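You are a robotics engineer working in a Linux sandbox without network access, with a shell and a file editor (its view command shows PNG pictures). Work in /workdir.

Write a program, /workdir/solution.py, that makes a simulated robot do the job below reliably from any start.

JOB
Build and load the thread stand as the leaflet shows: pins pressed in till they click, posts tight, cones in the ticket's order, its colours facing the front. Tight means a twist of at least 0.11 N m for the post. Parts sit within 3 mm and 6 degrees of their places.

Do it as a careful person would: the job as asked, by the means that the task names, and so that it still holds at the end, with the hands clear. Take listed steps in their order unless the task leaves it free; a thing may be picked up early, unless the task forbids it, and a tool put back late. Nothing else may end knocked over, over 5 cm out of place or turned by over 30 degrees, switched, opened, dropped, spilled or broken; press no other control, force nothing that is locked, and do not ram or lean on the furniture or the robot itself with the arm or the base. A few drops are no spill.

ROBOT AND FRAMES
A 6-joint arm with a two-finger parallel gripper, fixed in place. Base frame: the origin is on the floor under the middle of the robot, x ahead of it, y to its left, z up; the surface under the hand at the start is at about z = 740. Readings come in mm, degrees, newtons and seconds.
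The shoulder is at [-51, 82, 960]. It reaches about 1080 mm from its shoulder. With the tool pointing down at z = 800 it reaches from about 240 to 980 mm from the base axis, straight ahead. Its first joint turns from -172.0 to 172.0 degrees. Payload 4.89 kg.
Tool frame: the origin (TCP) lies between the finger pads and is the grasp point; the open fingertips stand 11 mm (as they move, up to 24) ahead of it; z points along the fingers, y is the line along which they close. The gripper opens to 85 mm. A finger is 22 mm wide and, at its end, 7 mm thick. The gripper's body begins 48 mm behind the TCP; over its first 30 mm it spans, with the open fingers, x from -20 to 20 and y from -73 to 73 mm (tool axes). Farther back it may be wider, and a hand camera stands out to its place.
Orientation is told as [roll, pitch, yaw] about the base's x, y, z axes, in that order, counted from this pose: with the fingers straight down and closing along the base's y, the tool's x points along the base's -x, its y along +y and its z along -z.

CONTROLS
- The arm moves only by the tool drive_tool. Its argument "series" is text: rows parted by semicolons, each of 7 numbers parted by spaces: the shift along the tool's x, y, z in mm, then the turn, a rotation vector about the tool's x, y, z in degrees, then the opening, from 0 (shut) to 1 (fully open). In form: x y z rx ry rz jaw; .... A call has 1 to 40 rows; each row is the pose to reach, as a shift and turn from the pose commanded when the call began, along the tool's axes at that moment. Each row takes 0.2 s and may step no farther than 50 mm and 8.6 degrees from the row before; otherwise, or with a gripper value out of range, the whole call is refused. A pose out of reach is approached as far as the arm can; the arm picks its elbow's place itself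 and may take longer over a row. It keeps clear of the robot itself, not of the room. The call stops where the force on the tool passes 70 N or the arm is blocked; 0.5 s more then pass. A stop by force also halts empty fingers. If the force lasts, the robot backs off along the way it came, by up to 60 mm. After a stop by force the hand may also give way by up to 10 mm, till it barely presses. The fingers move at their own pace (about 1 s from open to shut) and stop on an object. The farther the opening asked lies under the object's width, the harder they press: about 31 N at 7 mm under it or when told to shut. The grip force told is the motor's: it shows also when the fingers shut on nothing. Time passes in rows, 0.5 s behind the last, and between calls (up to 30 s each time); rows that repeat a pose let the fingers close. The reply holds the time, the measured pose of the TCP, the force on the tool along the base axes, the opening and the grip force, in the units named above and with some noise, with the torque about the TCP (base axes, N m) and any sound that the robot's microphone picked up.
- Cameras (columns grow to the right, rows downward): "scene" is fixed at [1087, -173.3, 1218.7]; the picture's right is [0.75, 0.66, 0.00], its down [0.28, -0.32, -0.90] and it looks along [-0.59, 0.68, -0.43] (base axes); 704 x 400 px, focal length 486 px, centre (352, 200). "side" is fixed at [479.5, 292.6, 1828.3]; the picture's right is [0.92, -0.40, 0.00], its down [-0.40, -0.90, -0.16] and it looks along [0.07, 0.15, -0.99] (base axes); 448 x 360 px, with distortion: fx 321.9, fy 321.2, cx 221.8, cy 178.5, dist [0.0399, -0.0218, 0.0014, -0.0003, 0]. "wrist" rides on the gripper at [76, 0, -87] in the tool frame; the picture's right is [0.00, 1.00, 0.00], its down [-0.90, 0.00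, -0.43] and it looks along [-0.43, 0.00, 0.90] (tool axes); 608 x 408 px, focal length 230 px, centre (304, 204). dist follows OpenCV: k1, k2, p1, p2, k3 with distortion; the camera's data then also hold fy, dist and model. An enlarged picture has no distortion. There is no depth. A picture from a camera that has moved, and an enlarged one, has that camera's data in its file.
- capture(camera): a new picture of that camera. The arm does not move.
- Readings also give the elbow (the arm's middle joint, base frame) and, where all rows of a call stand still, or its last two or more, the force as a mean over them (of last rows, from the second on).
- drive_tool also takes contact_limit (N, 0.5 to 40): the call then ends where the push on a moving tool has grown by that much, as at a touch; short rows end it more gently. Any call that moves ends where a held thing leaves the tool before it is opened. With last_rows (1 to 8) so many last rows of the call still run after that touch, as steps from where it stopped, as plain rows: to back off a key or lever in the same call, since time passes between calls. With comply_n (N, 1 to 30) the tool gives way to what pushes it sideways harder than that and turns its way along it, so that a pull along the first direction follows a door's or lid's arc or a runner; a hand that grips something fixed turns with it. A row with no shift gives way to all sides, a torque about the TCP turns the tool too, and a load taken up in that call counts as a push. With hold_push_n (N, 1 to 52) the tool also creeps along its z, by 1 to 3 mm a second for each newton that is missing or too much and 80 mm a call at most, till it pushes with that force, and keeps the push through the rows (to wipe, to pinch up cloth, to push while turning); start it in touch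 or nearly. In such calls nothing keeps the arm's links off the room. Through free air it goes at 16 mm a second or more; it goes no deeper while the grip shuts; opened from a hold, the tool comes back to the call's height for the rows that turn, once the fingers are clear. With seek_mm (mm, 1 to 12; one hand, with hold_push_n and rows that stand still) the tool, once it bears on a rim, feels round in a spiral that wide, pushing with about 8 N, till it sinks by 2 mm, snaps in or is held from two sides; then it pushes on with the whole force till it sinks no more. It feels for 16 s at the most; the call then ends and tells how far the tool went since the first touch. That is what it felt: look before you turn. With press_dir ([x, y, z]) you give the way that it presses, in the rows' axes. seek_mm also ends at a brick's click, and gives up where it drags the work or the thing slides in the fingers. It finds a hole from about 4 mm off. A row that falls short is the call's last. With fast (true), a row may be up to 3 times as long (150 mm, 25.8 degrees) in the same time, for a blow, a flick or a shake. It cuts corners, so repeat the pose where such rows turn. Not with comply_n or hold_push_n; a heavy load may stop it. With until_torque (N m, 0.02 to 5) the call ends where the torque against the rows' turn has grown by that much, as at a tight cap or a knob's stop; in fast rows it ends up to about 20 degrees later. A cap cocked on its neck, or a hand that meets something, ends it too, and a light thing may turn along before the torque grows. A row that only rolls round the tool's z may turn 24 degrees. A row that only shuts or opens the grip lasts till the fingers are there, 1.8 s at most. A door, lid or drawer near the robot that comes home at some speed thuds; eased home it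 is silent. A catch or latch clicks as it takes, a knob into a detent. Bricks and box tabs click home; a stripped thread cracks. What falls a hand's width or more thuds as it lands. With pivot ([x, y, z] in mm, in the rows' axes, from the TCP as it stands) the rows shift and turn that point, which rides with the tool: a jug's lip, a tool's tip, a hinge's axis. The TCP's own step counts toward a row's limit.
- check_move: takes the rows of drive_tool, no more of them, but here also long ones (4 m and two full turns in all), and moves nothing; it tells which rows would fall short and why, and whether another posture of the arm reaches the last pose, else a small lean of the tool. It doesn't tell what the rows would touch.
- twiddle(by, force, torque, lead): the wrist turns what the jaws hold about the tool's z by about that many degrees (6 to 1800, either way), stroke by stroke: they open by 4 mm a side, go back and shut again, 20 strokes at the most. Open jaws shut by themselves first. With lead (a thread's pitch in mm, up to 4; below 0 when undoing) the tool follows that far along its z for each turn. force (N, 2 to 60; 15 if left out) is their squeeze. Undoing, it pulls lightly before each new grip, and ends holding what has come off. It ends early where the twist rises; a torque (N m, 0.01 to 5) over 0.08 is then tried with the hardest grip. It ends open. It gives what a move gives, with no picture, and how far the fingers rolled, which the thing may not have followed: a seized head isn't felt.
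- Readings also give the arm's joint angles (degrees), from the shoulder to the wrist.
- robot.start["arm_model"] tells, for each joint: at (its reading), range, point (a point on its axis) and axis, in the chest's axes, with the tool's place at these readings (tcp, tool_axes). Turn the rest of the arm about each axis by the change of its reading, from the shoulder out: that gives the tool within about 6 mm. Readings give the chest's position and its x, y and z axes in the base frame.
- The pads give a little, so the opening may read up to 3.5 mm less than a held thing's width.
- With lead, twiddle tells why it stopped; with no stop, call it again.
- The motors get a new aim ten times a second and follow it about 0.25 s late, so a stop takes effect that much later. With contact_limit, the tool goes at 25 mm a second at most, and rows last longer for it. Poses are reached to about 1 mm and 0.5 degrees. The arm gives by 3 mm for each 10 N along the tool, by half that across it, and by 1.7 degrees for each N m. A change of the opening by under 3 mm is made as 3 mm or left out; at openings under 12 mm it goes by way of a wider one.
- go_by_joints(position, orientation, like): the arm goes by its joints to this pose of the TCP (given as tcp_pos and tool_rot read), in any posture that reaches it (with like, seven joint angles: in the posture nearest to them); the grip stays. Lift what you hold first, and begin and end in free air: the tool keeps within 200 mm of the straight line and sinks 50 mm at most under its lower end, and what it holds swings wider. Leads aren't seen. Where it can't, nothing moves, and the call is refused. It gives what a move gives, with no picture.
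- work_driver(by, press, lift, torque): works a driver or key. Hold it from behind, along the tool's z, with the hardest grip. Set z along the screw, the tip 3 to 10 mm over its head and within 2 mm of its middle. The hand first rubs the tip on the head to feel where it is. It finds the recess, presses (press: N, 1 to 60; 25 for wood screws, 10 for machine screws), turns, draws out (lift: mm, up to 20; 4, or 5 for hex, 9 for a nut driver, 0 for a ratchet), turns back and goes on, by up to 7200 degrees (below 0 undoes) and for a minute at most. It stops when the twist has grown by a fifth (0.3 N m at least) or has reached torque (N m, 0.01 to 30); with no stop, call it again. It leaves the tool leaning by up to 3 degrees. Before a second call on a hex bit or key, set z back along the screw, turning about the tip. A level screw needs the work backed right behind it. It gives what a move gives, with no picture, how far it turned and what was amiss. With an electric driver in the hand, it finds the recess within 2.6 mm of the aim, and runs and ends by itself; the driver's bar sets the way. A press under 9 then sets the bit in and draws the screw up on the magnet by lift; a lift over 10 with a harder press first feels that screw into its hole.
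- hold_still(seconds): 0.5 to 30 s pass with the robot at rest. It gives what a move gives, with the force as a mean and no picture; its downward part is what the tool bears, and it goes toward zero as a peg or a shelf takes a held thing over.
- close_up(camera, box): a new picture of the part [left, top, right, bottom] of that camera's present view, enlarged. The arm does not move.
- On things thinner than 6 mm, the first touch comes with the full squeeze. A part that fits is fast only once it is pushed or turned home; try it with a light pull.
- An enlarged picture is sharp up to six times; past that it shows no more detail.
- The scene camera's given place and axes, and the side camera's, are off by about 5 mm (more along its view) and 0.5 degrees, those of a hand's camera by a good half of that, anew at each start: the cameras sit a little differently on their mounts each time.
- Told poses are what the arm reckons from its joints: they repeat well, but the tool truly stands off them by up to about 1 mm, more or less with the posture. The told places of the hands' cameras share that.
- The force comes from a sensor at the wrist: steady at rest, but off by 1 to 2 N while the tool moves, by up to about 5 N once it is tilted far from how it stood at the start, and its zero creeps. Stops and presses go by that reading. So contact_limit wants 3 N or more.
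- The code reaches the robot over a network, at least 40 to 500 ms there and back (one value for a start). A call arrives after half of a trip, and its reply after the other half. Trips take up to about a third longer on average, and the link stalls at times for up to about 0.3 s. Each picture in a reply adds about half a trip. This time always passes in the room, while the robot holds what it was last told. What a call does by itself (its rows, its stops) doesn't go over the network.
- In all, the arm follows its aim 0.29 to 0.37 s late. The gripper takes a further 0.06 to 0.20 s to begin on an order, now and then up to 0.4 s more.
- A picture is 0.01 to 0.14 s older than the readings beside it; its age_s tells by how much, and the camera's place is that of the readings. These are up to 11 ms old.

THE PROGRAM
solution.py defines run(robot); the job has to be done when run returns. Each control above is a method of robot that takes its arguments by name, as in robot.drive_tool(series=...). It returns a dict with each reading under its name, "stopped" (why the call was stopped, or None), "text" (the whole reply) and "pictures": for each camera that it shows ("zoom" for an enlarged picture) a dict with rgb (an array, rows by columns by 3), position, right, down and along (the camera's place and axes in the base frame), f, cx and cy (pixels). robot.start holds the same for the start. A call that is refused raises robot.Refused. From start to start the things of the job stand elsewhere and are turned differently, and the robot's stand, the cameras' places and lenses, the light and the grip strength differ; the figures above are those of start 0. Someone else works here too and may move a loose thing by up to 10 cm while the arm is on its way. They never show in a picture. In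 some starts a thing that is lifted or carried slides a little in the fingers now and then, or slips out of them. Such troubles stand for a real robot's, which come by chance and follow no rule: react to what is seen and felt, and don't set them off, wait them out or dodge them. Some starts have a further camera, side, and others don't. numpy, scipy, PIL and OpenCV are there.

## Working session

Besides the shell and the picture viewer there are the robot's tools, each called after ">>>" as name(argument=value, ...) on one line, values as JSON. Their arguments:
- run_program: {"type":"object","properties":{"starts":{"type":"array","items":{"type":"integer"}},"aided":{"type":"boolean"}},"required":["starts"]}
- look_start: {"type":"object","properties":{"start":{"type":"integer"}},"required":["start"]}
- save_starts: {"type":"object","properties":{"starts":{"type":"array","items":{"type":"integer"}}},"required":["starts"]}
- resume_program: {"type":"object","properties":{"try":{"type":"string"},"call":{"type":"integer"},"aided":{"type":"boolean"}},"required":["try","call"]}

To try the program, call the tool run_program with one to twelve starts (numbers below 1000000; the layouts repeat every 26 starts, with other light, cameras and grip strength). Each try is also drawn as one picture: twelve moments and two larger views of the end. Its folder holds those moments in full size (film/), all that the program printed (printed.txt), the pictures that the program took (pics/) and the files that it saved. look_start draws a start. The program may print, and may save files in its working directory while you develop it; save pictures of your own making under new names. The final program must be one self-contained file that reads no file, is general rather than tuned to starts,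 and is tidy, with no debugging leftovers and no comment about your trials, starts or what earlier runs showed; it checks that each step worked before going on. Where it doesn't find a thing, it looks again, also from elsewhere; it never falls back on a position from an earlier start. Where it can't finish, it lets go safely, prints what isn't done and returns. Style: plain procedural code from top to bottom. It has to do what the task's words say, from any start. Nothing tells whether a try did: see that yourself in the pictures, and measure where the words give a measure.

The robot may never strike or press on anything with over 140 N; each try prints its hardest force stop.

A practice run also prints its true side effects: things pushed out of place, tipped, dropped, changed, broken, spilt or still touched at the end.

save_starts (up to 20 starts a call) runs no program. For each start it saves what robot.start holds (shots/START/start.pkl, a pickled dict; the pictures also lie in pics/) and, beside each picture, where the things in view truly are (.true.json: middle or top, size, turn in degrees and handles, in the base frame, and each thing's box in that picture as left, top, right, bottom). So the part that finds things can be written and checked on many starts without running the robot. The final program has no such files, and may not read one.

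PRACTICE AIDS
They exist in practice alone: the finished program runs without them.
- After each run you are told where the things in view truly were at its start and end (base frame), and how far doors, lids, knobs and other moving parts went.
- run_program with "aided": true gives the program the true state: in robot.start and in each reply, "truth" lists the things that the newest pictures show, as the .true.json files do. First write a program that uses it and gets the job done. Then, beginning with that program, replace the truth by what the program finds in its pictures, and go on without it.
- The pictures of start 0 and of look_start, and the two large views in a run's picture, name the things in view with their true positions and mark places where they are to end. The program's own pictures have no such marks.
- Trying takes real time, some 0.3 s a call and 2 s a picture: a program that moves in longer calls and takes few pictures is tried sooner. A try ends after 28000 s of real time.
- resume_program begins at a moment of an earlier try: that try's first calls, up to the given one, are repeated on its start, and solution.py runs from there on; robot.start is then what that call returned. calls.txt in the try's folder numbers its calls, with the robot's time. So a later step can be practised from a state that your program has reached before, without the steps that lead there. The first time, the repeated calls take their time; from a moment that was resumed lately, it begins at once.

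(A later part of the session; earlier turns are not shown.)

```bash
cd /workdir && cat src/g_lost*
```

```text
# ---------------------------------------------------------------- finding a part that has fallen

UNSURE = 0.4
UPRIGHT_EDGES = {"pin": pin_edges, "post": post_edges, "seat": seat_edges, "cone": cone_edges, "rail": rail_edges,
                 "ticket": racked_ticket_edges}


def ramp(value, low, high):
    return np.clip((value - low) / (high - low), 0, 1)


def scale_of(pic):
    """Pixels to the millimetre, near the table."""
    return 0.9 * pic["f"] / (pic["eye"][2, 3] - TABLE)


def likeness(pic, part):
    """How much each pixel looks like this part, from 0 to 1."""
    tint = cv2.GaussianBlur(pic["log"], (0, 0), 1.2) - state.table
    light, red, blue = tint.mean(-1), tint[..., 0] - tint[..., 1], tint[..., 2] - tint[..., 1]
    if part["kind"] == "pin":
        return ramp(blue, 0.02, 0.05) * ramp(blue, 0.16, 0.12) * ramp(np.abs(red), 0.12, 0.08) * ramp(light, 0.42, 0.3) * ramp(light, -0.9, -0.7)
    if part["kind"] == "post":
        wide, narrow = (cv2.getStructuringElement(cv2.MORPH_ELLIPSE, (2 * int(mm * scale_of(pic)) + 1,) * 2) for mm in (6.5, 4))
        return cv2.dilate(ramp(cv2.morphologyEx(light, cv2.MORPH_TOPHAT, wide), 0.2, 0.4), narrow)
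    if part["kind"] == "seat":
        return ramp(light, -0.3, -0.5) * ramp(np.ptp(tint, axis=-1), 0.25, 0.15)
    if part["kind"] == "rail":
        return ramp(blue, 0.15, 0.3) * ramp(red, 0.02, 0.08)
    if part["kind"] == "cone":
        own = part["colour"][[0, 2]] - part["colour"][1]
        share = (red * own[0] + blue * own[1]) / (own @ own)
        return ramp(share, 0.3, 0.6) * ramp(np.hypot(red - share * own[0], blue - share * own[1]) / np.linalg.norm(own), 0.5, 0.3)
    return ramp(np.abs(tint).max(-1), 0.1, 0.2)


def add_matte(pic, part):
    """Notes where the picture may show the part; behind the hand and the known things that is unsure."""
    known = np.zeros_like(pic["clear"])
    for thing in state.things:
        for place, half, _ in SOLIDS[thing["kind"]][thing["kind"] in ("base", "holder"):]:
            corners = project(pic, apply(pose_of(thing) @ place, brick(half[0], half[1], -half[2], half[2])))
            cv2.fillConvexPoly(known, cv2.convexHull(np.clip(corners, -9999, 9999).astype(np.int32)), 1)
    matte = likeness(pic, part).astype(np.float32)
    pic["matte"] = np.where(pic["clear"] < 0.5, UNSURE, np.where(known > 0.5, np.minimum(matte, UNSURE), matte))


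def read_matte(pic, pixels, blur):
    return np.nan_to_num(sample(cv2.GaussianBlur(pic["matte"], (0, 0), blur * scale_of(pic)), pixels), nan=UNSURE)


def scatter(poses, kind, mm, count):
    """Random poses that move a part by about mm from these; the first stays as it is."""
    poses = poses[np.arange(count) % len(poses)].copy()
    size = state.dice.random((count, 1)) ** 0.5
    size[0] = 0
    half = np.ptp(np.vstack(PIECES[kind]), axis=0) / 2
    angles = mm / np.array([half[1:].max(), half[::2].max(), np.inf if kind in ROUND else half[:2].max()])
    poses[:, :3, :3] = poses[:, :3, :3] @ Rotation.from_rotvec(size * state.dice.normal(0, angles, (count, 3))).as_matrix()
    poses[:, :3, 3] += size * state.dice.normal(0, mm, (count, 3))
    return poses


def placed(poses, points):
    return points @ poses[:, :3, :3].transpose(0, 2, 1) + poses[:, None, :3, 3]


def chords(places, kind, count):
    """Random poses amid these places, with the part's length along the line between two of them."""
    a, b = places[state.dice.integers(len(places), size=(2, count))] + state.dice.normal(0, 2, (2, count, 3))
    across = np.cross(b - a, state.dice.normal(0, 1, (count, 3)))
    axes = np.stack([b - a, across, np.cross(b - a, across)], -1)
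    poses = np.tile(np.eye(4), (count, 1, 1))
    poses[:, :3, :3] = np.roll(axes / np.linalg.norm(axes, axis=1, keepdims=True), -(kind in ROUND), -1)
    poses[:, :3, 3] = (a + b) / 2
    return poses


def body_points(kind):
    """Points spread through a part, about its middle."""
    lengths = [np.ptp(piece, axis=0).max() for piece in PIECES[kind]]
    points = []
    for piece, length in zip(PIECES[kind], lengths):
        count = 4 + int(36 * length / sum(lengths))
        a, b = piece[state.dice.integers(len(piece), size=(2, count))]
        points.append(0.9 * (a + (b - a) * state.dice.random((count, 1))) + 0.1 * piece.mean(0))
    return np.vstack(points) - MIDDLES[kind]


def rough_poses(pics, kind, around, reach):
    """Poses of the part's middle that cover most of its mattes."""
    ticks = np.arange(-reach, reach, 4.0)
    places = np.stack(np.meshgrid(around[0] + ticks, around[1] + ticks, TABLE + np.arange(4, 195 if kind == "rail" else 130, 4.0)), -1)
    scores = np.prod([read_matte(pic, project(pic, places), 2) + 0.1 for pic in pics], axis=0)
    places = places.reshape(-1, 3)[np.argsort(-scores.ravel())[:8000]]
    places = places[gap_to_all(places) > 1]
    body = body_points(kind)
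    found = []
    while len(places) > 3 and len(found) < 6:
        near = np.linalg.norm(places - places[0], axis=1) < 15 + 0.5 * np.ptp(body, axis=0).max()
        poses, places = chords(places[near][:2500 if kind == "rail" else 600], kind, 10000), places[~near]
        for mm, count in ((1, 10000), (8, 4000), (5, 3000), (3, 2000), (2, 2000)):
            poses = scatter(poses, kind, mm, count)
            points = placed(poses, body)
            scores = -1e9 * (points[..., 2].min(1) < TABLE - 6)
            for pic in pics:
                pixels = project(pic, points)
                spread = pixels - pixels.mean(1, keepdims=True)
                scale = pic["f"] / np.linalg.norm(poses[:, :3, 3] - pic["eye"][:3, 3], axis=1)
                area = np.sqrt(np.abs(np.linalg.det(spread.transpose(0, 2, 1) @ spread))) / scale ** 2
                scores += area * (read_matte(pic, pixels, 1.5).mean(1) - 0.45)
            poses = poses[np.argsort(-scores)[:count // 100]]
        found.append((scores.max(), poses[0]))
    return [pose for _, pose in sorted(found, key=lambda option: -option[0])[:3]]


def settle(pics, kind, pose):
    """Brings a pose of the part's middle to where its outline fits best and it rests on something. Gives (score, pose of its foot)."""
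    to_foot = shift(*-MIDDLES[kind])
    model, spheres = moved_model(lambda eye: silhouette(kind, eye), to_foot), beads_at(to_foot, PART_BEADS[kind])
    for mm in (6, 5, 4, 3, 2, 2, 1.5, 1, 1, 0.7, 0.5):
        poses = scatter(pose[None], kind, mm, 300)
        width, scores = np.clip(mm, 1.0, 3.0), 0
        for pic in pics:
            points, _, normals, contrast = lay_out(pic, model, pose)
            pixels, step = project(pic, placed(poses, points)), normals * scale_of(pic)
            inside, outside = read_matte(pic, np.array([pixels + (width + 1) * step, pixels - (width + 1) * step]), width / 2)
            image = cv2.GaussianBlur(pic["log"], (0, 0), max(0.8, width / 4 * scale_of(pic)))
            scores += (inside - outside + 0.5 * agreement(image, pixels, step, contrast, width / 2)).mean(1) / len(pics)
        tipped = (poses[:, 2, 2] < 0.98) | (kind not in ROUND)
        room = (gap_to_all(placed(poses, spheres[:, :3]), 30.0) - spheres[:, 3]).min(1)
        best = np.argmax(scores - tipped * (0.03 * np.clip(-room, 0, 10) + 0.006 * (poses[:, 2, 3] - pose[2, 3])))
        pose = poses[best]
    score = scores[best] - 0.03 * tipped[best] - 0.02 * min(max(room[best], -room[best] * tipped[best]), 15)
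    pose = pose @ to_foot
    if kind == "rail":
        eyelets = apply(pose, np.vstack([ring(4, 12.5, EITHER, 8, x)[:, :3] for x in HOLES]))
        score += sum(0.2 * (0.6 - read_matte(pic, project(pic, eyelets), 0.5).mean())
                     for pic in pics if unit(apply(inverse(pose), pic["eye"][:3, 3]))[2] > 0.5)
    return score, pose


def stand_upright(pics, kind, pose):
    """Fits the edges of the part standing upright about here. Gives (score, pose)."""
    pose = shift(*apply(pose, MIDDLES[kind]) - MIDDLES[kind]) @ turn(z=heading(pose[:2, 0]))
    pose = refine(pics, UPRIGHT_EDGES[kind], pose, (5, 5, 5, 0, 0, 0 if kind in ROUND else 2), 3.0)
    return np.mean([match(pic, UPRIGHT_EDGES[kind], pose) for pic in pics]), pose


def standing_posts(pics, around, reach):
    """An upright post shows no gleam along its length, so it is sought by its edges."""
    found = []
    ticks = np.arange(-(reach // 80), reach // 80 + 1) * 80
    for pic, x, y in itertools.product(pics, ticks, ticks):
        pose, score = search(pic, post_edges, shift(around[0] + x, around[1] + y, TABLE + 12), 42, 0, 2.0)
        eye, head = pic["eye"][:3, 3], apply(pose, (0, 0, 149))
        for z in (TABLE + 2, TABLE + 23) if score > 0.3 else ():
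            found.append(stand_upright(pics, "post", shift(*(eye + (head - eye) * (z + 149 - eye[2]) / (head[2] - eye[2]))[:2], z)))
    return [(score + 0.05, pose) for score, pose in found if gap_to_things(apply(pose, [(0, 0, 100)]))[0] > 5]


def best_pose(pics, part, around, reach):
    """(score, pose) of what looks most like the part within reach of this point."""
    kind = part["kind"]
    for pic in pics:
        add_matte(pic, part)
    found = [settle(pics, kind, pose @ turn(x=flip)) for pose in rough_poses(pics, kind, around, reach)
             for flip in range(0, 360, 90 if kind == "rail" else 180)]
    found += standing_posts(pics, around, reach) if kind == "post" else []
    dbg("found", kind, *[f"{s:.2f}{dbg_err(kind, p)}" for s, p in sorted(found, key=lambda f: -f[0])[:3]])  #D
    return max(found, key=lambda option: option[0], default=(0, None))


def views(point, size):
    """Close pictures of what lies within size of this point, from four sides."""
    pics = []
    for u, v in ((0, -190), (190, -30), (0, 70), (-190, -30)):
        eye = point + base_pose()[:3, :3] @ (u, v, 0)
        hover(hand_pose((*eye[:2], 1000), base_yaw()) @ shift(x=-CAMERA[0, 3]))
        pics.append(close_picture(point, size))
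    return pics


def confirm(part, point):
    """The part's pose, if it lies about this point."""
    kind = part["kind"]
    size = MIDDLES[kind].max() + (185 if kind == "rail" else 35)
    pics = views(point, size)
    score, pose = best_pose(pics, part, point, size)
    dbg_tag("confirm", kind=kind, part=part, where=point, size=size)  #D
    if score < 0.52:
        return None
    if tilt_of(pose) < 12 and kind != "ticket":
        upright_score, upright = stand_upright(pics, kind, pose)
        dbg("upright", upright_score, upright[2, 3], dbg_err(kind, upright))  #D
        if upright_score > 0.55:
            return upright
    return pose


def find_lost():
    """Searches for the lost part, first round where it was last, then all over the bench."""
    part = state.lost
    kind, last = part["kind"], np.r_[apply(part["pose"], MIDDLES[part["kind"]])[:2], TABLE + 25]
    pics = [look_down(point, base_yaw()) for point in (last, base_pose()[:3, 3])]
    check_base(pics[1])
    take_stock(pics, [other for other in LOOSE if other != kind])
    farther = [apply(base_pose(), (u, v, 0)) for u in (-440, -220, 0, 200, 400) for v in (-140, 90)]
    for point in [last] + sorted(farther, key=lambda point: np.linalg.norm(point - last)):
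        score, pose = best_pose(views(point, 170), part, point, 170)
        dbg_tag("search", kind=kind, part=part, where=point, size=170)  #D
        pose = confirm(part, apply(pose, MIDDLES[kind])) if score > 0.35 else None
        if pose is not None:
            state.things.append(dict(part, pose=pose))
            state.lost = None
            return state.things[-1]
    raise Failure(f"the {kind} that fell was not found")
```

```bash
cd /workdir && cat src/h_handle*
```

```text
# ---------------------------------------------------------------- taking a part that stands upright

# height: where on the part the pads pinch it; depth: how far ahead of the TCP that is;
# width: how wide it is there; open, loose: openings to approach it and to let it go;
# rise: from the grip up to free air; entry: from its place up to free air; match: least match from close by.
GRIPS = {kind: SimpleNamespace(**dict(zip("height depth width open loose rise entry match".split(), values))) for kind, values in {
    "pin": (42, 5, 12, 34, 28, 52, 40, 0.65),
    "post": (140, 4, 21.7, 44, 38, 55, 55, 0.45),
    "seat": (11.5, 18, 24.6, 46, 34, 40, 64, 0.55),
    "cone": (50, 14, 39.2, 60, 48, 50, 62, 0.5),
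    "rail": (6, 20, 22, 40, 34, 40, 30, 0.25),
    "ticket": (35, 15, 2, 22, 14, 40, 20, 0.45)}.items()}


def column(pose, rise):
    return [raised(pose, by) for by in np.linspace(0, rise, 2 + int(rise / 15))]


def best_of(options):
    """The worth and the rest of the best of these (worth, ...); chance decides between near equals."""
    return max(options, key=lambda option: option[0] + state.dice.normal(0, 0.1 + 0.3 * state.setbacks), default=(-np.inf, None))


def plan_place(kind, held, goal):
    """(worth, hand pose) of the best way to hold the part, gripped like this, at its goal."""
    options = []
    for angle in range(0, 360, 15 if kind in ROUND else 180):
        pose = goal @ turn(z=angle) @ inverse(held)
        path = column(pose, GRIPS[kind].entry)
        if all(map(reachable, path)):
            room = clearance(path, hand_beads(GRIPS[kind].loose))
            options.append((min(room, 12) - abs(wrap(unfold(pose)[3] - base_yaw())) / 60, pose))
    return best_of(options)


def grasp_pose(kind, pose, yaw, lean):
    return hand_pose(apply(pose, (0, 0, GRIPS[kind].height)), yaw, lean) @ shift(z=-GRIPS[kind].depth)


def plan_grasp(part, goal):
    """The hand's yaw and lean with most room, both where the part stands and where it goes; None if it has none."""
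    kind, pose, grip = part["kind"], pose_of(part), GRIPS[part["kind"]]
    sight = beads(CAMERA[:3, 3] * 0.85, CAMERA[:3, 3] * 0.3 + [0, 0, grip.rise], 4) if kind in ROUND else np.zeros((0, 4))
    options = []
    for lean in (0, 7, 14, 21, 28, -10):
        at_goal = 12 if kind == "ticket" else plan_place(kind, inverse(grasp_pose(kind, np.eye(4), 0, lean)), goal)[0]
        for angle in range(0, 360, 15 if kind in ROUND else 180):
            yaw = angle + (base_yaw() if kind in ROUND else heading(pose[:2, 0]))
            path = column(grasp_pose(kind, pose, yaw, lean), grip.rise + 10)
            room = clearance(path, hand_beads(grip.open), [part, part["on"]]) if all(map(reachable, path)) else -1
            if room > 0:
                room = min(room, clearance(path[-2:-1], np.vstack([BODY_BEADS, sight]), [part]) + 4)
                options.append((min(room, 11) + min(at_goal, 8) - abs(lean) / 5 - abs(wrap(yaw - base_yaw())) / 90, (yaw, lean)))
    dbg("grasp", kind, *best_of(options))  #D
    return best_of(options)[1]


def locate(part):
    """Measures an upright part from close by."""
    kind, pose = part["kind"], pose_of(part)
    if kind == "rail":
        pic = wide_picture()
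    else:
        pic = close_picture(apply(pose, UPRIGHT_EDGES[kind](apply(inverse(pose), hand_now()[:3, 3]))[:, :3]))
    seen, score = fit(pic, UPRIGHT_EDGES[kind], pose, 5, 0 if kind in ROUND else 2, 0.7)
    dbg_tag("locate", kind=kind, est=seen, guess=pose)  #D
    dbg("locate", kind, score, seen[:2, 3] - pose[:2, 3], dbg_err(kind, seen))  #D
    if score < GRIPS[kind].match:
        miss(part, f"the {kind} is not where it was seen")
    return seen


def miss(part, why):
    """After a first miss the bench is looked over again; after more, the part is searched for."""
    if state.setbacks:
        lose(part, pose_of(part))
    raise Trouble(why)


def pinch(part, pose, grasp, width, rise):
    """Comes down on the part that stands at this pose, shuts the fingers and lifts it."""
    kind, opening = part["kind"], state.opening
    if feel(grasp, 5.0) and hand_now()[2, 3] > grasp[2, 3] + 2.5:
        withdraw(rise)
        miss(part, f"the fingers met something on the way to the {kind}")
    held = inverse(hand_now()) @ pose
    held[1, 3] += (inverse(grasp) @ hand_now())[1, 3]
    set_opening(0.0)
    dbg("width", state.reply["grip_width"], state.reply["grasp_force"], state.reply["force"])  #D
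    if abs(state.reply["grip_width"] - width) > min(3.5, width / 2):
        set_opening(opening)
        withdraw(rise)
        miss(part, f"the fingers did not close on the {kind}")
    forget(part)
    state.held = dict(part, on=None, pose=held)
    move(raised(state.aim, rise), 10.0)


def take_upright(part, yaw, lean):
    kind, grip, pose = part["kind"], GRIPS[part["kind"]], pose_of(part)
    travel(raised(grasp_pose(kind, pose, yaw, lean), grip.rise), grip.open)
    seen = locate(part)
    grasp = grasp_pose(kind, seen, yaw + wrap(heading(seen[:2, 0]) - heading(pose[:2, 0])), lean)
    move(raised(grasp, grip.rise - 5))
    pinch(part, seen, grasp, grip.width, grip.rise)


# ---------------------------------------------------------------- taking a fallen part and standing it up

# Where a round part may be pinched across its axis, best first: height and width.
WAISTS = {"pin": [(35, 12), (46, 12), (23, 12)], "post": [(86, 14), (108, 14), (62, 14), (140, 22)],
          "seat": [(12, 25), (2.5, 44)], "cone": [(38, 40), (57, 38)]}
# From which tilt a part comes upright by itself when it is let go.
RIGHTING = {"pin": 3, "post": 3, "seat": 45, "cone": 12, "rail": 50, "ticket": 0}
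# Where on the pads that may be: across, back from the tips, and how weak a hold it is.
PAD_POINTS = ((0, 13, 0), (4.5, 6.5, 0.4), (-4.5, 6.5, 0.4), (0, 3.7, 0.6), (7.3, 3.7, 1), (-7.3, 3.7, 1))
MOST_SWING = 55.0


def pinches(kind, pose):
    """The ways to pinch a part that lies like this: (point, closing direction, width, drawback)."""
    if kind == "rail":
        ways = [((x, 0, 6), axis, width, abs(x) / 40) for x in (0, -45, 45, -100, 100, -145, 145) for axis, width in (((0, 1, 0), 22), ((0, 0, 1), 12))]
    elif kind == "ticket":
        ways = [((x, 0, z), (0, 1, 0), 2, 0) for x, z in ((0, 35), (0, 13), (-18, 24), (18, 24))]
    else:
        level = heading(pose[2, :2]) + 90
        ways = [((0, 0, z), turn(z=level + spin)[:3, 0], width, rank) for rank, (z, width) in enumerate(WAISTS[kind]) for spin in range(0, 180, 15)]
        ways += [(MIDDLES[kind], (0, 0, 1), 69, 1)] * (kind == "pin")
    return [(apply(pose, point), side * pose[:3, :3] @ axis, width, drawback)
            for point, axis, width, drawback in ways for side in (1, -1) if abs(pose[2, :3] @ axis) < 0.55]


def swing_to_stand(held):
    """How far from the vertical the hand is when the part, held like this, is upright."""
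    return 180 - tilt_of(held)


def plan_rescue(part):
    """(hand pose, width, opening) of the best grip on a fallen part: one with room, and if possible one that can stand it up."""
    kind, pose = part["kind"], pose_of(part)
    options = []
    for (point, closing, width, drawback), lean in itertools.product(pinches(kind, pose), (0, 20, -20, 35, -35, 45, -45)):
        across = unit(np.cross(closing, (0, 0, -1)))
        hand = shift(*point)
        hand[:3, :3] = np.column_stack([across, closing, np.cross(across, closing)])
        opening = min(85, width + 16)
        shut, spread = finger_beads(width), hand_beads(opening)
        for x, z, weakness in PAD_POINTS:
            grasp = hand @ turn(y=lean) @ shift(-x, 0, z - finger_length(width))
            room = clearance([grasp], shut, [part], TABLE) if reachable(grasp) and reachable(raised(grasp, 90)) else -1
            room = min(room, clearance(column(grasp, 90), spread, (), TABLE)) if room > 0 else room
            if room > 0:
                tilt_left = max(0, swing_to_stand(inverse(grasp) @ pose) - MOST_SWING)
                ease = 3 * min(room, 2) + 0.4 * min(clearance(column(raised(grasp, 8), 80), spread, [part], TABLE), 10)
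                gain = 6 if tilt_left <= RIGHTING[kind] else -tilt_left / 20
                options.append((ease + gain - drawback - weakness - abs(lean) / 50 - 6 * abs(closing[2]), (grasp, width, opening)))
    return best_of(options)[1]


def lie_flat(kind, pose):
    """A pin's pose set level on what it lies on, if it does lie level; else None."""
    if kind != "pin" or abs(tilt_of(pose) - 90) > 10:
        return None
    middle = apply(pose, MIDDLES[kind])
    flat = shift(*middle) @ turn(z=heading(pose[:2, 2])) @ turn(y=90) @ shift(*-MIDDLES[kind])
    gaps = gap_to_all(apply(flat, [(0, 0, 20), (0, 0, 50)]) - [0, 0, 5]) - 1
    return raised(flat, -gaps.mean()) if np.abs(gaps).max() < 3 and np.ptp(gaps) < 0.5 else None


def shove(part):
    """Pushes a part that the fingers cannot get round to where there is more room."""
    spheres = beads_at(pose_of(part), PART_BEADS[part["kind"]])
    options = []
    for angle, length in itertools.product(range(0, 360, 10), (40, 80, 130)):
        way = turn(z=angle + heading(pose_of(part)[:2, 2 if part["kind"] in ROUND else 0]))[:3, 0]
        gaps = gap_to_things(spheres[:, :3] + [0, 0, 4] + np.outer(np.linspace(10, length, 6), way)[:, None], [part], 30.0) - spheres[:, 3]
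        rear = spheres[np.argmin(spheres[:, :3] @ way - spheres[:, 3])]
        for aside in (0, 7, -7) if gaps.min() > -2 and on_bench(spheres[:, :3].mean(0) + length * way) > -20 else ():
            start = hand_pose(rear[:3] - way * (rear[3] + 13), heading(way) + 90) @ shift(aside, 0, 2.5 - finger_length(0))
            path = column(start, 60) + between(start, shift(*way * (length + 6)) @ start, 15)
            room = clearance(path, hand_beads(0), [part], TABLE)
            if room > 0 and all(map(reachable, path)):
                options.append((gaps[-1].mean() + min(room, 3) - length / 60, (start, path[-1])))
    if not options:
        raise Failure(f"the fallen {part['kind']} lies where the fingers cannot get at it")
    start, end = best_of(options)[1]
    dbg("shove", start[:3, 3], end[:3, 3])  #D
    travel(raised(start, 60), 0.0)
    lose(part, pose_of(part))
    if not feel(start, 5.0):
        feel(end, 8.0)
    withdraw(30)


def take_fallen(part):
    """Tells whether the part is then held so that it can go straight to its place."""
    flat = lie_flat(part["kind"], pose_of(part))
    if flat is not None:
        part["pose"] = flat
    plan = plan_rescue(part)
    if plan is None:
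        shove(part)
        return False
    grasp, width, opening = plan
    dbg("rescue", part["kind"], flat is not None, tilt_of(pose_of(part)), "swing", 180 - tilt_of(grasp), swing_to_stand(inverse(grasp) @ pose_of(part)), width, (inverse(grasp) @ pose_of(part))[:3, 3])  #D
    travel(raised(grasp, 50), opening)
    pinch(part, pose_of(part), grasp, width, 50)
    return flat is not None and swing_to_stand(state.held["pose"]) < MOST_SWING + 3


def on_bench(point):
    """How far this point lies within the area over which the job's things were spread."""
    return cv2.pointPolygonTest(state.bench, (float(point[0]), float(point[1])), True)


def free_spots(size):
    """Places on the table with this much room round them, or nearly; near ones first."""
    spots = [apply(base_pose(), (u, v, 8 - BASE_HEIGHT)) for u in range(-550, 450, 20) for v in range(-250, 250, 20)]
    spots = np.array([spot for spot in spots if on_bench(spot) > 30])
    worth = gap_to_things(spots, most=size) - np.linalg.norm(spots - state.aim[:3, 3], axis=1) / 25
    chosen = []
    for spot in spots[np.argsort(-worth)]:
        if len(chosen) < 14 and all(np.linalg.norm(spot - other) > 45 for other in chosen):
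            chosen.append(spot)
    return chosen


def set_down():
    """Stands the held part on a free spot, or lays it there to be taken anew from its top end."""
    part = state.held
    kind, held = part["kind"], part["pose"]
    swing = swing_to_stand(held)
    axis = np.cross(held[:3, 2], (0, 0, -1))
    if swing > 150:
        axis = np.copysign((1, 0, 0) if kind == "rail" else (0, 1, 0), axis)
    lay = kind == "pin" or (kind in ("post", "cone") and swing - MOST_SWING > RIGHTING[kind])
    swing = np.clip(swing - 90 * lay, -MOST_SWING, 70 if kind == "rail" and swing > 150 else MOST_SWING)
    opening = min(85, state.reply["grip_width"] + 22)
    body, hand = beads_at(held, PART_BEADS[kind]), hand_beads(opening)
    options = []
    for spot, yaw in itertools.product(free_spots(90.0), range(0, 360, 20)):
        pose = hand_pose((0, 0, 0), yaw) @ turn(*swing * unit(axis))
        spheres = beads_at(pose, np.vstack([body, hand]))
        pose = shift(*(spot - apply(pose @ held, MIDDLES[kind]))[:2], TABLE - (spheres[:, 2] - spheres[:, 3]).min()) @ pose
        retakes = [hand_pose(spot + [0, 0, 35], heading(-side * (pose @ held)[:2, 2]), side * 45) for side in (1, -1)] if lay else [pose]
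        retakes = list(filter(reachable, retakes))
        if retakes and all(map(reachable, column(pose, 110))):
            room = min(clearance(column(pose, 60) + retakes[:1], hand, table=0), 25) + min(clearance([pose], body, table=0), 45)
            options.append((room + min(0, *(on_bench(bead) for bead in apply(pose, body[[0, -1], :3]))), pose))
    worth, pose = best_of(options)
    if pose is None:
        raise Failure(f"there is no room to set the {kind} down")
    dbg("set down", kind, lay, swing, worth, tilt_of(pose @ held), apply(inverse(base_pose()), pose[:3, 3]))  #D
    travel(raised(pose, 45))
    feel(raised(pose, -10), 4.0, 3.0)
    dbg("touch", hand_now()[2, 3] - pose[2, 3])  #D
    lose(part, hand_now() @ held)
    set_opening(opening)
    withdraw(30)
```

```bash
cd /workdir && cat src/i_steps* src/z_debug*; cat dev/x/drops.py
```

```text
# ---------------------------------------------------------------- putting a part in its place

def bring(goal):
    """Carries the held part to just above its goal and gives the hand's pose at the goal."""
    kind = state.held["kind"]
    for _ in range(3):
        worth, home = plan_place(kind, state.held["pose"], base_pose() @ goal)
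        if worth < -3:
            raise Trouble(f"the hand has no room at the {kind}'s place")
        dbg("place", kind, worth, wrap(unfold(home)[3] - base_yaw()))  #D
        travel(raised(home, GRIPS[kind].entry))
        if not check_base(wide_picture()):
            return home
    raise Trouble("the base does not stay in its place")


def height_over(pose):
    return hand_now()[2, 3] - pose[2, 3]


def let_go(goal):
    part, state.held = state.held, None
    state.things.append(dict(part, on=one("base"), pose=goal))
    set_opening(GRIPS[part["kind"]].loose)
    state.aim = hand_now()


def placed_part(kind, goal):
    return next((part for part in installed(kind) if apart(part["pose"], goal) < 1), None)


def reject(kind, goal, why):
    """Gives up a part as placed, so that it is looked for and taken again."""
    withdraw(45)
    lose(placed_part(kind, goal), base_pose() @ goal)
    raise Trouble(why)


def pat(kind, goal):
    """Lays the fingertips on a placed part's top. Gives the hand's pose for a part that is fully home."""
    opening = 15.0 if kind == "seat" else 0.0
    top = apply(base_pose() @ goal, (0, 0, height_of(kind) + finger_length(opening) - 1))
    options = [hand_pose(top, base_yaw() + angle) for angle in range(0, 360, 30)]
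    _, home = best_of([(min(clearance(column(pose, 60), hand_beads(opening), [placed_part(kind, goal)]), 12) - abs(wrap(unfold(pose)[3] - base_yaw())) / 60, pose)
                       for pose in options if reachable(pose)] or [(0, options[0])])
    travel(raised(home, 62 if kind in ("seat", "cone") else 25), opening)
    if not feel(raised(home, -5), 4.0, 2.0):
        reject(kind, goal, f"the {kind} is not in its place")
    dbg("pat", kind, height_over(home))  #D
    return home


def put_pin(goal):
    """Tells whether the pin clicked."""
    home = bring(goal)
    hole = base_pose() @ goal @ shift(z=12)
    seen, score = fit(close_picture(hole[:3, 3], 20), hole_edges, hole, 4, 0, 0.6)
    dbg("hole", score, (inverse(hole) @ seen)[:2, 3])  #D
    if score > 0.7:
        home = seen @ inverse(hole) @ home
    move(raised(home, 36))
    state.sounds = []
    feel(raised(home, -4), 8.0, 2.0)
    dbg("touch", height_over(home), untwist(inverse(home) @ hand_now())[:2])  #D
    if swing_to_stand(state.held["pose"]) < 30:
        drive([state.aim] * 12, hold_push_n=26, press_dir=list(-state.aim[2, :3]))
        dbg("pushed", height_over(home), state.reply["force"], state.sounds)  #D
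    let_go(goal)
    withdraw(55)
    return clicked()


def clicked():
    return any("snap" in sound or "click" in sound for sound in state.sounds)


def press_pin(kind, goal):
    """Presses a pin home by its top."""
    home = pat(kind, goal)
    if height_over(home) > 10.8:
        reject(kind, goal, "the pin is not in its hole")
    state.sounds = []
    for force in (25.0, 40.0):
        if not clicked():
            feel(raised(home, -16), force, 1.0)
            dbg("pressed", height_over(home), state.reply["force"], state.sounds)  #D
    if not clicked() and height_over(home) > 1.5:
        reject(kind, goal, "the pin did not go home")
    withdraw(30)


def put_post(goal):
    """Stands the post on its stud, where the thread begins."""
    home = bring(raised(goal, 5))
    feel(raised(home, -6), 4.0, 2.0)
    dbg("touch", height_over(home), untwist(inverse(home) @ hand_now())[:2])  #D
    if height_over(home) < -3:
        raise Trouble("the post missed its stud")
    let_go(goal)
    return False


def screw_post(kind, goal):
    grasp = grasp_pose(kind, base_pose() @ raised(goal, 5), unfold(state.aim)[3], 0)
    if height_over(grasp) > 40:
        travel(raised(grasp, GRIPS[kind].rise), GRIPS[kind].open)
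    feel(grasp, 5.0)
    set_opening(0.0)
    if abs(state.reply["grip_width"] - GRIPS[kind].width) > 3.5:
        set_opening(GRIPS[kind].open)
        reject(kind, goal, "the post does not stand on its stud")
    for _ in range(3):
        tight = "torque asked" in (call("twiddle", by=1800, lead=1.25, torque=0.2)["stopped"] or "")
        dbg("screwed", state.reply["text"].splitlines()[-3:])  #D
        if tight:
            break
    state.aim = hand_now()
    set_opening(GRIPS[kind].loose)
    if not tight:
        reject(kind, goal, "the post did not take its thread")
    withdraw(55)
    if abs(height_over(pat(kind, goal))) > 2.5:
        raise Failure("a post is tight, but not fully down")
    withdraw(25)


def slip_on(goal):
    """Lowers a seat, a cone or the rail over what holds it. Tells whether it was felt to arrive."""
    kind = state.held["kind"]
    home = bring(goal)
    feel(raised(home, -4), 4.0, 3.0)
    height = height_over(home)
    dbg("touch", height, untwist(inverse(home) @ hand_now())[:2], state.reply["force"])  #D
    if height > (12 if kind == "rail" else 35):
        raise Trouble(f"the {kind} met something on its way down")
    let_go(goal)
    withdraw(50)
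    return abs(height) < 2


def check_home(kind, goal):
    home = pat(kind, goal)
    if height_over(home) > 2:
        feel(raised(home, -8), 15.0, 1.0)
    if abs(height_over(home)) > 2.5:
        reject(kind, goal, f"the {kind} is not fully home")
    withdraw(45)


def put_ticket(goal):
    """The hand leans forward, so that it keeps clear of the rail, and rights the ticket as it sinks in."""
    def hand_for(height, tilt, along=0.0, back=0.0):
        return base_pose() @ goal @ shift(0, back, height) @ turn(x=tilt) @ shift(z=along) @ inverse(state.held["pose"])

    travel(hand_for(14, 18, 32, -35))
    check_base(wide_picture())
    move(hand_for(14, 18, 32, -4.5), 10.0)
    feel(hand_for(14, 18, -4, -4.5), 3.5, 2.0)
    slid = (inverse(hand_for(14, 18, 0, -4.5) @ state.held["pose"]) @ hand_now() @ state.held["pose"])[2, 3]
    dbg("ticket slid", slid)  #D
    if slid > 1.5:
        state.held["pose"] = state.held["pose"] @ shift(z=-slid)
    move(hand_for(14, 18, 6, -4.5), 5.0)
    move(hand_for(19, 17), 5.0)
    for height, tilt in ((13, 15), (9, 12), (6, 8), (-2, 3.5)):
        touched = feel(hand_for(height, tilt), 4.0, 1.5)
        dbg("ticket", height, touched, untwist(inverse(base_pose() @ goal) @ hand_now() @ state.held["pose"]), state.reply["force"])  #D
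        if touched:
            break
    if (inverse(base_pose() @ goal) @ hand_now() @ state.held["pose"])[2, 3] > 8:
        raise Trouble("the ticket missed its slot")
    ways_out = [hand_for(*step) for step in ((0, 7), (1, 10), (2, 12), (7, 15), (15, 18), (22, 20), (30, 20))]
    let_go(goal)
    move(ways_out[0])
    set_opening(28)
    glide(ways_out[1:])
    move(shift(*-70 * base_pose()[:3, 1]) @ state.aim, 10.0)
    return False


def ticket_colours(pose):
    """The four colours, from left to right, on the front of a ticket that stands at this pose; None if it shows none."""
    options = [hand_pose(apply(pose, (0, -130, 300)), heading(pose[:2, 1]) + twisted) @ shift(*-CAMERA[:3, 3]) for twisted in (0, 60, -60, 90, -90)]
    hover(next(filter(reachable, options), options[0]))
    patches = [apply(pose, [(x + dx, -1, z) for dx in (-2.5, 0, 2.5) for z in (21, 24, 27)]) for x in (-21, -7, 7, 21)]
    pic = close_picture(np.vstack(patches), 25)
    paper = np.percentile(sample(pic["log"], project(pic, apply(pose, line((-27, -1, 35), (27, -1, 35), EITHER, 20)[:, :3]))), 70, axis=0)
    colours = [np.median(sample(pic["log"], project(pic, points)), axis=0) - paper for points in patches]
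    dbg_tag("ticket")  #D
    dbg("ticket", np.array(colours, float))  #D
    return [chroma(colour) for colour in colours] if sum(np.ptp(colour) > 0.2 for colour in colours) >= 3 else None


def pair_up(wanted, seen):
    """For each wanted colour, the index of the seen colour that goes with it."""
    return list(linear_sum_assignment([[((a - b) ** 2).sum() for b in seen] for a in wanted])[1])


def check_ticket(kind, goal):
    colours = ticket_colours(base_pose() @ goal)
    if colours is None or pair_up(state.order, colours) != [0, 1, 2, 3]:
        reject(kind, goal, "the ticket does not show its colours in the slot")


# ---------------------------------------------------------------- the leaflet's steps

# kind: how it is put in its place, and how it is made sure of if that did not show
METHODS = {"pin": (put_pin, press_pin), "post": (put_post, screw_post), "seat": (slip_on, check_home),
           "cone": (slip_on, check_home), "rail": (slip_on, check_home), "ticket": (put_ticket, check_ticket)}


def read_ticket():
    """The ticket's four colours from left to right; also notes which side is its front."""
    ticket = one("ticket")
    if pose_of(ticket)[:3, 1] @ base_pose()[:3, 1] < 0:
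        ticket["pose"] = ticket["pose"] @ turn(z=180)
    for attempt in range(6):
        take_stock([look_down(pose_of(ticket)[:3, 3], base_yaw() + 15 * attempt, 1010)], LOOSE)
        colours = ticket_colours(pose_of(ticket))
        if colours is not None:
            return colours
        ticket["pose"] = ticket["pose"] @ turn(z=180)
    raise Failure("the ticket could not be read")


def next_part(kind):
    """The nearest waiting part; of the cones, the one with the ticket's next colour."""
    parts = waiting(kind)
    if not parts:
        raise Failure(f"no {kind} is left")
    if kind == "cone":
        offset = np.mean([cone["colour"] for cone in installed(kind) + parts], axis=0) - np.mean(state.order, axis=0)  #D
        dbg("cones", np.array([np.linalg.norm(cone["colour"] - state.order[4 - len(parts)] - offset) for cone in parts], float))  #D
        return parts[pair_up(state.order[-len(parts):], [cone["colour"] for cone in parts])[0]]
    return min(parts, key=lambda part: np.hypot(*(pose_of(part)[:2, 3] - FIRST_AXIS)))


def fetch(kind, goal):
    """Takes the next part, or the lost one. Tells whether it is then ready for its place, or in it already."""
    if state.lost:
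        part = find_lost()
        offset = inverse(base_pose() @ goal) @ part["pose"]
        if np.hypot(*offset[:2, 3]) < 3 and -3 < offset[2, 3] < 8.5 and tilt_of(offset) < 3:
            part.update(on=one("base"), pose=goal)
            return True
    else:
        twisted = state.dice.uniform(-40, 40) if state.setbacks else 0
        take_stock([look_down(pose_of(next_part(kind))[:3, 3], base_yaw() + twisted, 1010)], LOOSE)
        part = next_part(kind)
    plan = plan_grasp(part, base_pose() @ goal) if tilt_of(pose_of(part)) < 0.1 else None
    if plan is None:
        return take_fallen(part)
    take_upright(part, *plan)
    return True


def fit_part(kind, goal):
    """Gets one part from the bench into its place, and tries anew after a setback."""
    put, make_sure = METHODS[kind]
    state.setbacks = 0
    for _ in range(12):
        try:
            if state.held:
                set_down()
            if placed_part(kind, goal) or fetch(kind, goal):
                if not (state.held and put(goal)):
                    make_sure(kind, goal)
                return
        except Trouble as trouble:
            print("Trying again:", trouble)
            dbg("TROUBLE", trouble)  #D
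            state.setbacks += 1
    raise Failure(f"the {kind} could not be put in its place")


def check_cones():
    pic = look_down(base_pose()[:3, 3], base_yaw())
    plan_view(pic, TABLE)
    fits = [fit(pic, cone_edges, pose_of(cone), 3) for cone in installed("cone")]
    dbg("check cones", np.array([score for _, score in fits], float), pair_up(state.order, [thread_colour(pic, pose) for pose, _ in fits]))  #D
    if min(score for _, score in fits) < 0.4 or pair_up(state.order, [thread_colour(pic, pose) for pose, _ in fits]) != [0, 1, 2, 3]:
        raise Failure("the cones do not stand in the ticket's order")


def stand_clear():
    """Sets down what the hand still holds and raises it."""
    try:
        if state.held:
            set_down()
        travel(within_reach(raised(state.aim, max(0.0, 1080 - state.aim[2, 3]))), 85.0)
    except (Trouble, Failure) as trouble:
        print("The hand could not be cleared:", trouble)


def run(robot):
    state.robot, state.reply, state.sounds = robot, robot.start, []
    state.aim, state.opening, state.mount = hand_now(), 85.0, np.eye(4)
    state.shoulder = robot.start["chest position"][2]
    state.things, state.held, state.lost = [], None, None
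    state.dice, state.setbacks = np.random.default_rng(0), 0
    steps = [("pin", [shift(x, 0, -12) for x in HOLES[::-1]]), ("post", [shift(x) for x in STUDS[::-1]]),
             ("seat", [shift(x) for x in HOLES]), ("cone", [shift(x, 0, 5) for x in HOLES]),
             ("rail", [shift(z=149)]), ("ticket", [shift(y=SLOT)])]
    try:
        get_bearings()
        while steps:
            kind, goals = steps[0]
            if kind == "cone":
                state.order = read_ticket()
            for goal in goals:
                fit_part(kind, goal)
            if kind == "cone":
                check_cones()
            steps.pop(0)
        print("Done.")
    except (Trouble, Failure) as trouble:
        print(f"Not done: {', '.join(kind + 's' * (len(goals) > 1) for kind, goals in steps)} ({trouble}).")
        dbg("FAILED", trouble)  #D
    finally:  #D
        dbg_save()  #D
    stand_clear()
import pickle  #D
LOG = dict(pics=[], notes=[])  #D
NAMES = {'seat': 'cone seat', 'cone': 'embroidery cone', 'rail': 'guide rail', 'ticket': 'colour ticket', 'pin': 'spool pin', 'post': 'post'}  #D
HEIGHT = dict(seat=22, cone=85, rail=12, ticket=48, pin=69, post=165)  #D
def dbg(*a):  #D
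    with open('dbg.txt', 'a') as f: print(f"[{LOG.get('n', 0)}]", *[np.round(np.array(v, float), 2).tolist() if isinstance(v, (np.ndarray, float, np.floating)) else v for v in a], file=f)  #D
def dbg_call(control, arguments):  #D
    LOG['n'] = LOG.get('n', 0) + 1  #D
    r = state.reply  #D
    if r.get('truth') and r.get('pictures'): LOG['truth'] = r['truth']  #D
    heard = [l for l in r['text'].splitlines() if l.startswith('heard')]  #D
    LOG['notes'].append((LOG['n'], control, {k: v for k, v in arguments.items() if k != 'series'}, {k: v for k, v in r.items() if k not in ('pictures', 'truth')}))  #D
    if r.get('stopped') or heard: dbg('   ', control, str(r['stopped'])[:17] + '..' + str(r['stopped'])[-28:], heard, r['tcp_pos'], r['force'], r['grip_width'])  #D
def dbg_pic(pic):  #D
    LOG['pics'].append(dict(n=LOG['n'], mount=state.mount, hand=hand_now(), width=state.reply['grip_width'], truth=state.reply.get('truth'), held=state.held and dict(state.held), things=[(t['kind'], pose_of(t), t['on'] and t['on']['kind']) for t in state.things]))  #D
def dbg_tag(tag, **kw):  #D
    LOG['pics'][-1].update(tag=tag, **kw)  #D
def dbg_err(kind, pose):  #D
    c = [t for t in LOG.get('truth', []) if t['name'] == NAMES.get(kind)]  #D
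    if not c: return ''  #D
    mid = apply(pose, (0, 0, HEIGHT[kind] / 2))  #D
    t = min(c, key=lambda t: np.linalg.norm(t['centre'] - mid))  #D
    return f"e{np.round(mid - t['centre'], 1).tolist()}t{tilt_of(pose):.0f}/{t['tilt']}"  #D
def dbg_world():  #D
    B = inverse(base_pose())  #D
    dbg('base', base_pose()[:2, 3], heading(base_pose()[:2, 0]), ' '.join(f"{t['kind']}{np.round((B @ pose_of(t))[:2, 3]).astype(int).tolist()}{t.get('match', 0):.2f}" for t in state.things if t['on'] is None))  #D
def dbg_save():  #D
    pickle.dump(LOG, open('log.pkl', 'wb'))  #D
import random
FORCE = dict(at=None, todo={})
_drive, _pinch, _fit_part, _run = drive, pinch, fit_part, run
def drive(poses, **options):
    if state.held is not None and FORCE['at'] is not None:
        if FORCE['at'] < len(poses) or options:
            k = 0 if options else FORCE['at']; FORCE['at'] = None
            ps = [state.aim] * 3 if options else poses[:k + 3][:40]
            wide = min(85, state.reply['grip_width'] + 25)
            rows = [np.r_[untwist(inverse(state.aim) @ p), (0 if i < k else wide) / 85] for i, p in enumerate(ps)]
            call("drive_tool", series="; ".join(" ".join(f"{v:.3f}" for v in row) for row in rows))
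            dbg('FORCED DROP', state.held['kind'], hand_now()[:3, 3])
            state.opening = wide
            state.reply['stopped'] = 'the held thing left the tool'
            check_grip()
        FORCE['at'] -= len(poses)
    return _drive(poses, **options)
def pinch(*a):
    _pinch(*a)
    if FORCE.pop('armed', None):
        FORCE['at'] = random.randint(2, 26)
def fit_part(kind, goal):
    FORCE['armed'] = random.random() < CHANCE.get(kind, 0)
    dbg('=====', kind, goal[0, 3])
    _fit_part(kind, goal)
CHANCE = dict(pin=.75, post=1, seat=.4, cone=.5, rail=1)
def run(robot):
    random.seed(int(robot.start['tcp_pos'][0] * 10) + int(robot.start['pictures']['wrist']['rgb'].sum()))
    _run(robot)
```

```bash
cd /workdir; cat dev/lg.py; ls runs dev dev/x; cat pr.sh
```

```text
import sys; sys.path.insert(0,'/workdir/dev')
from off import *
def load(run):
    d=glob.glob(W+'runs/'+run+'*')[0] if not os.path.isdir(run) else run
    L=pickle.load(open(d+'/log.pkl','rb'))
    fs={int(os.path.basename(f)[:3] if os.path.basename(f)[3]=='_' else os.path.basename(f)[:4]):f for f in glob.glob(d+'/pics/*.png') if not os.path.basename(f).startswith('000')}
    ks=sorted(fs); pn=[n for n,c,a,r in L['notes'] if c in('capture','close_up')]
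    m=dict(zip(pn,ks))
    for e in L['pics']: e['file']=fs[m[e['n']]]; e['run']=os.path.basename(d)
    return L
def picof(g,e):
    p=g['develop'](shot(e['file']),e['mount']); g['cover_hand'](p,e['width']); return p
def allsrc():
    g=src(*[os.path.basename(f)[:-3] for f in sorted(glob.glob(W+'src/[a-y]*.py'))]); g['state'].shoulder=960.; return g
dev:
cal0.pkl
e1.py
e2.py
e3.py
e4.py
e5.py
e6.py
e7.py
e8.py
fall0.py
lg.py
lib0.py
off.py
src_v1
tri.py
x

dev/x:
dropdata.py
drops.py

runs:
002_start0
004_start0
005_start0
006_start0
007_start0
008_start0
009_start0
010_start0
011_start0
011_start1
011_start10
011_start12
011_start14
011_start15
011_start2
011_start3
011_start4
011_start5
011_start7
011_start9
012_start0
013_start0
014_start0
014_start1
015_start10
015_start11
015_start12
015_start13
015_start2
015_start3
015_start4
015_start5
015_start6
015_start7
015_start8
015_start9
016_start26
016_start27
016_start28
016_start29
016_start30
016_start31
016_start32
016_start33
017_start34
017_start35
017_start36
017_start37
#!/bin/bash
# compact print of the latest (or given) run
D=${1:-$(ls -d runs/* | tail -1)}
sed -e "s/, *\"joints allow[^\"]*\"//; s/\"joints allow[^\"]*\",* *//; s/'//g; s/grip_width/w/; s/grasp_force/gf/; s/tcp_pos/p/; s/tool_rot/r/; s/stopped: None//; s/\[\] //" $D/printed.txt | sed -e 's/, "*stopped in row[^]]*\]$/]/' | cut -c1-${2:-420}
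```

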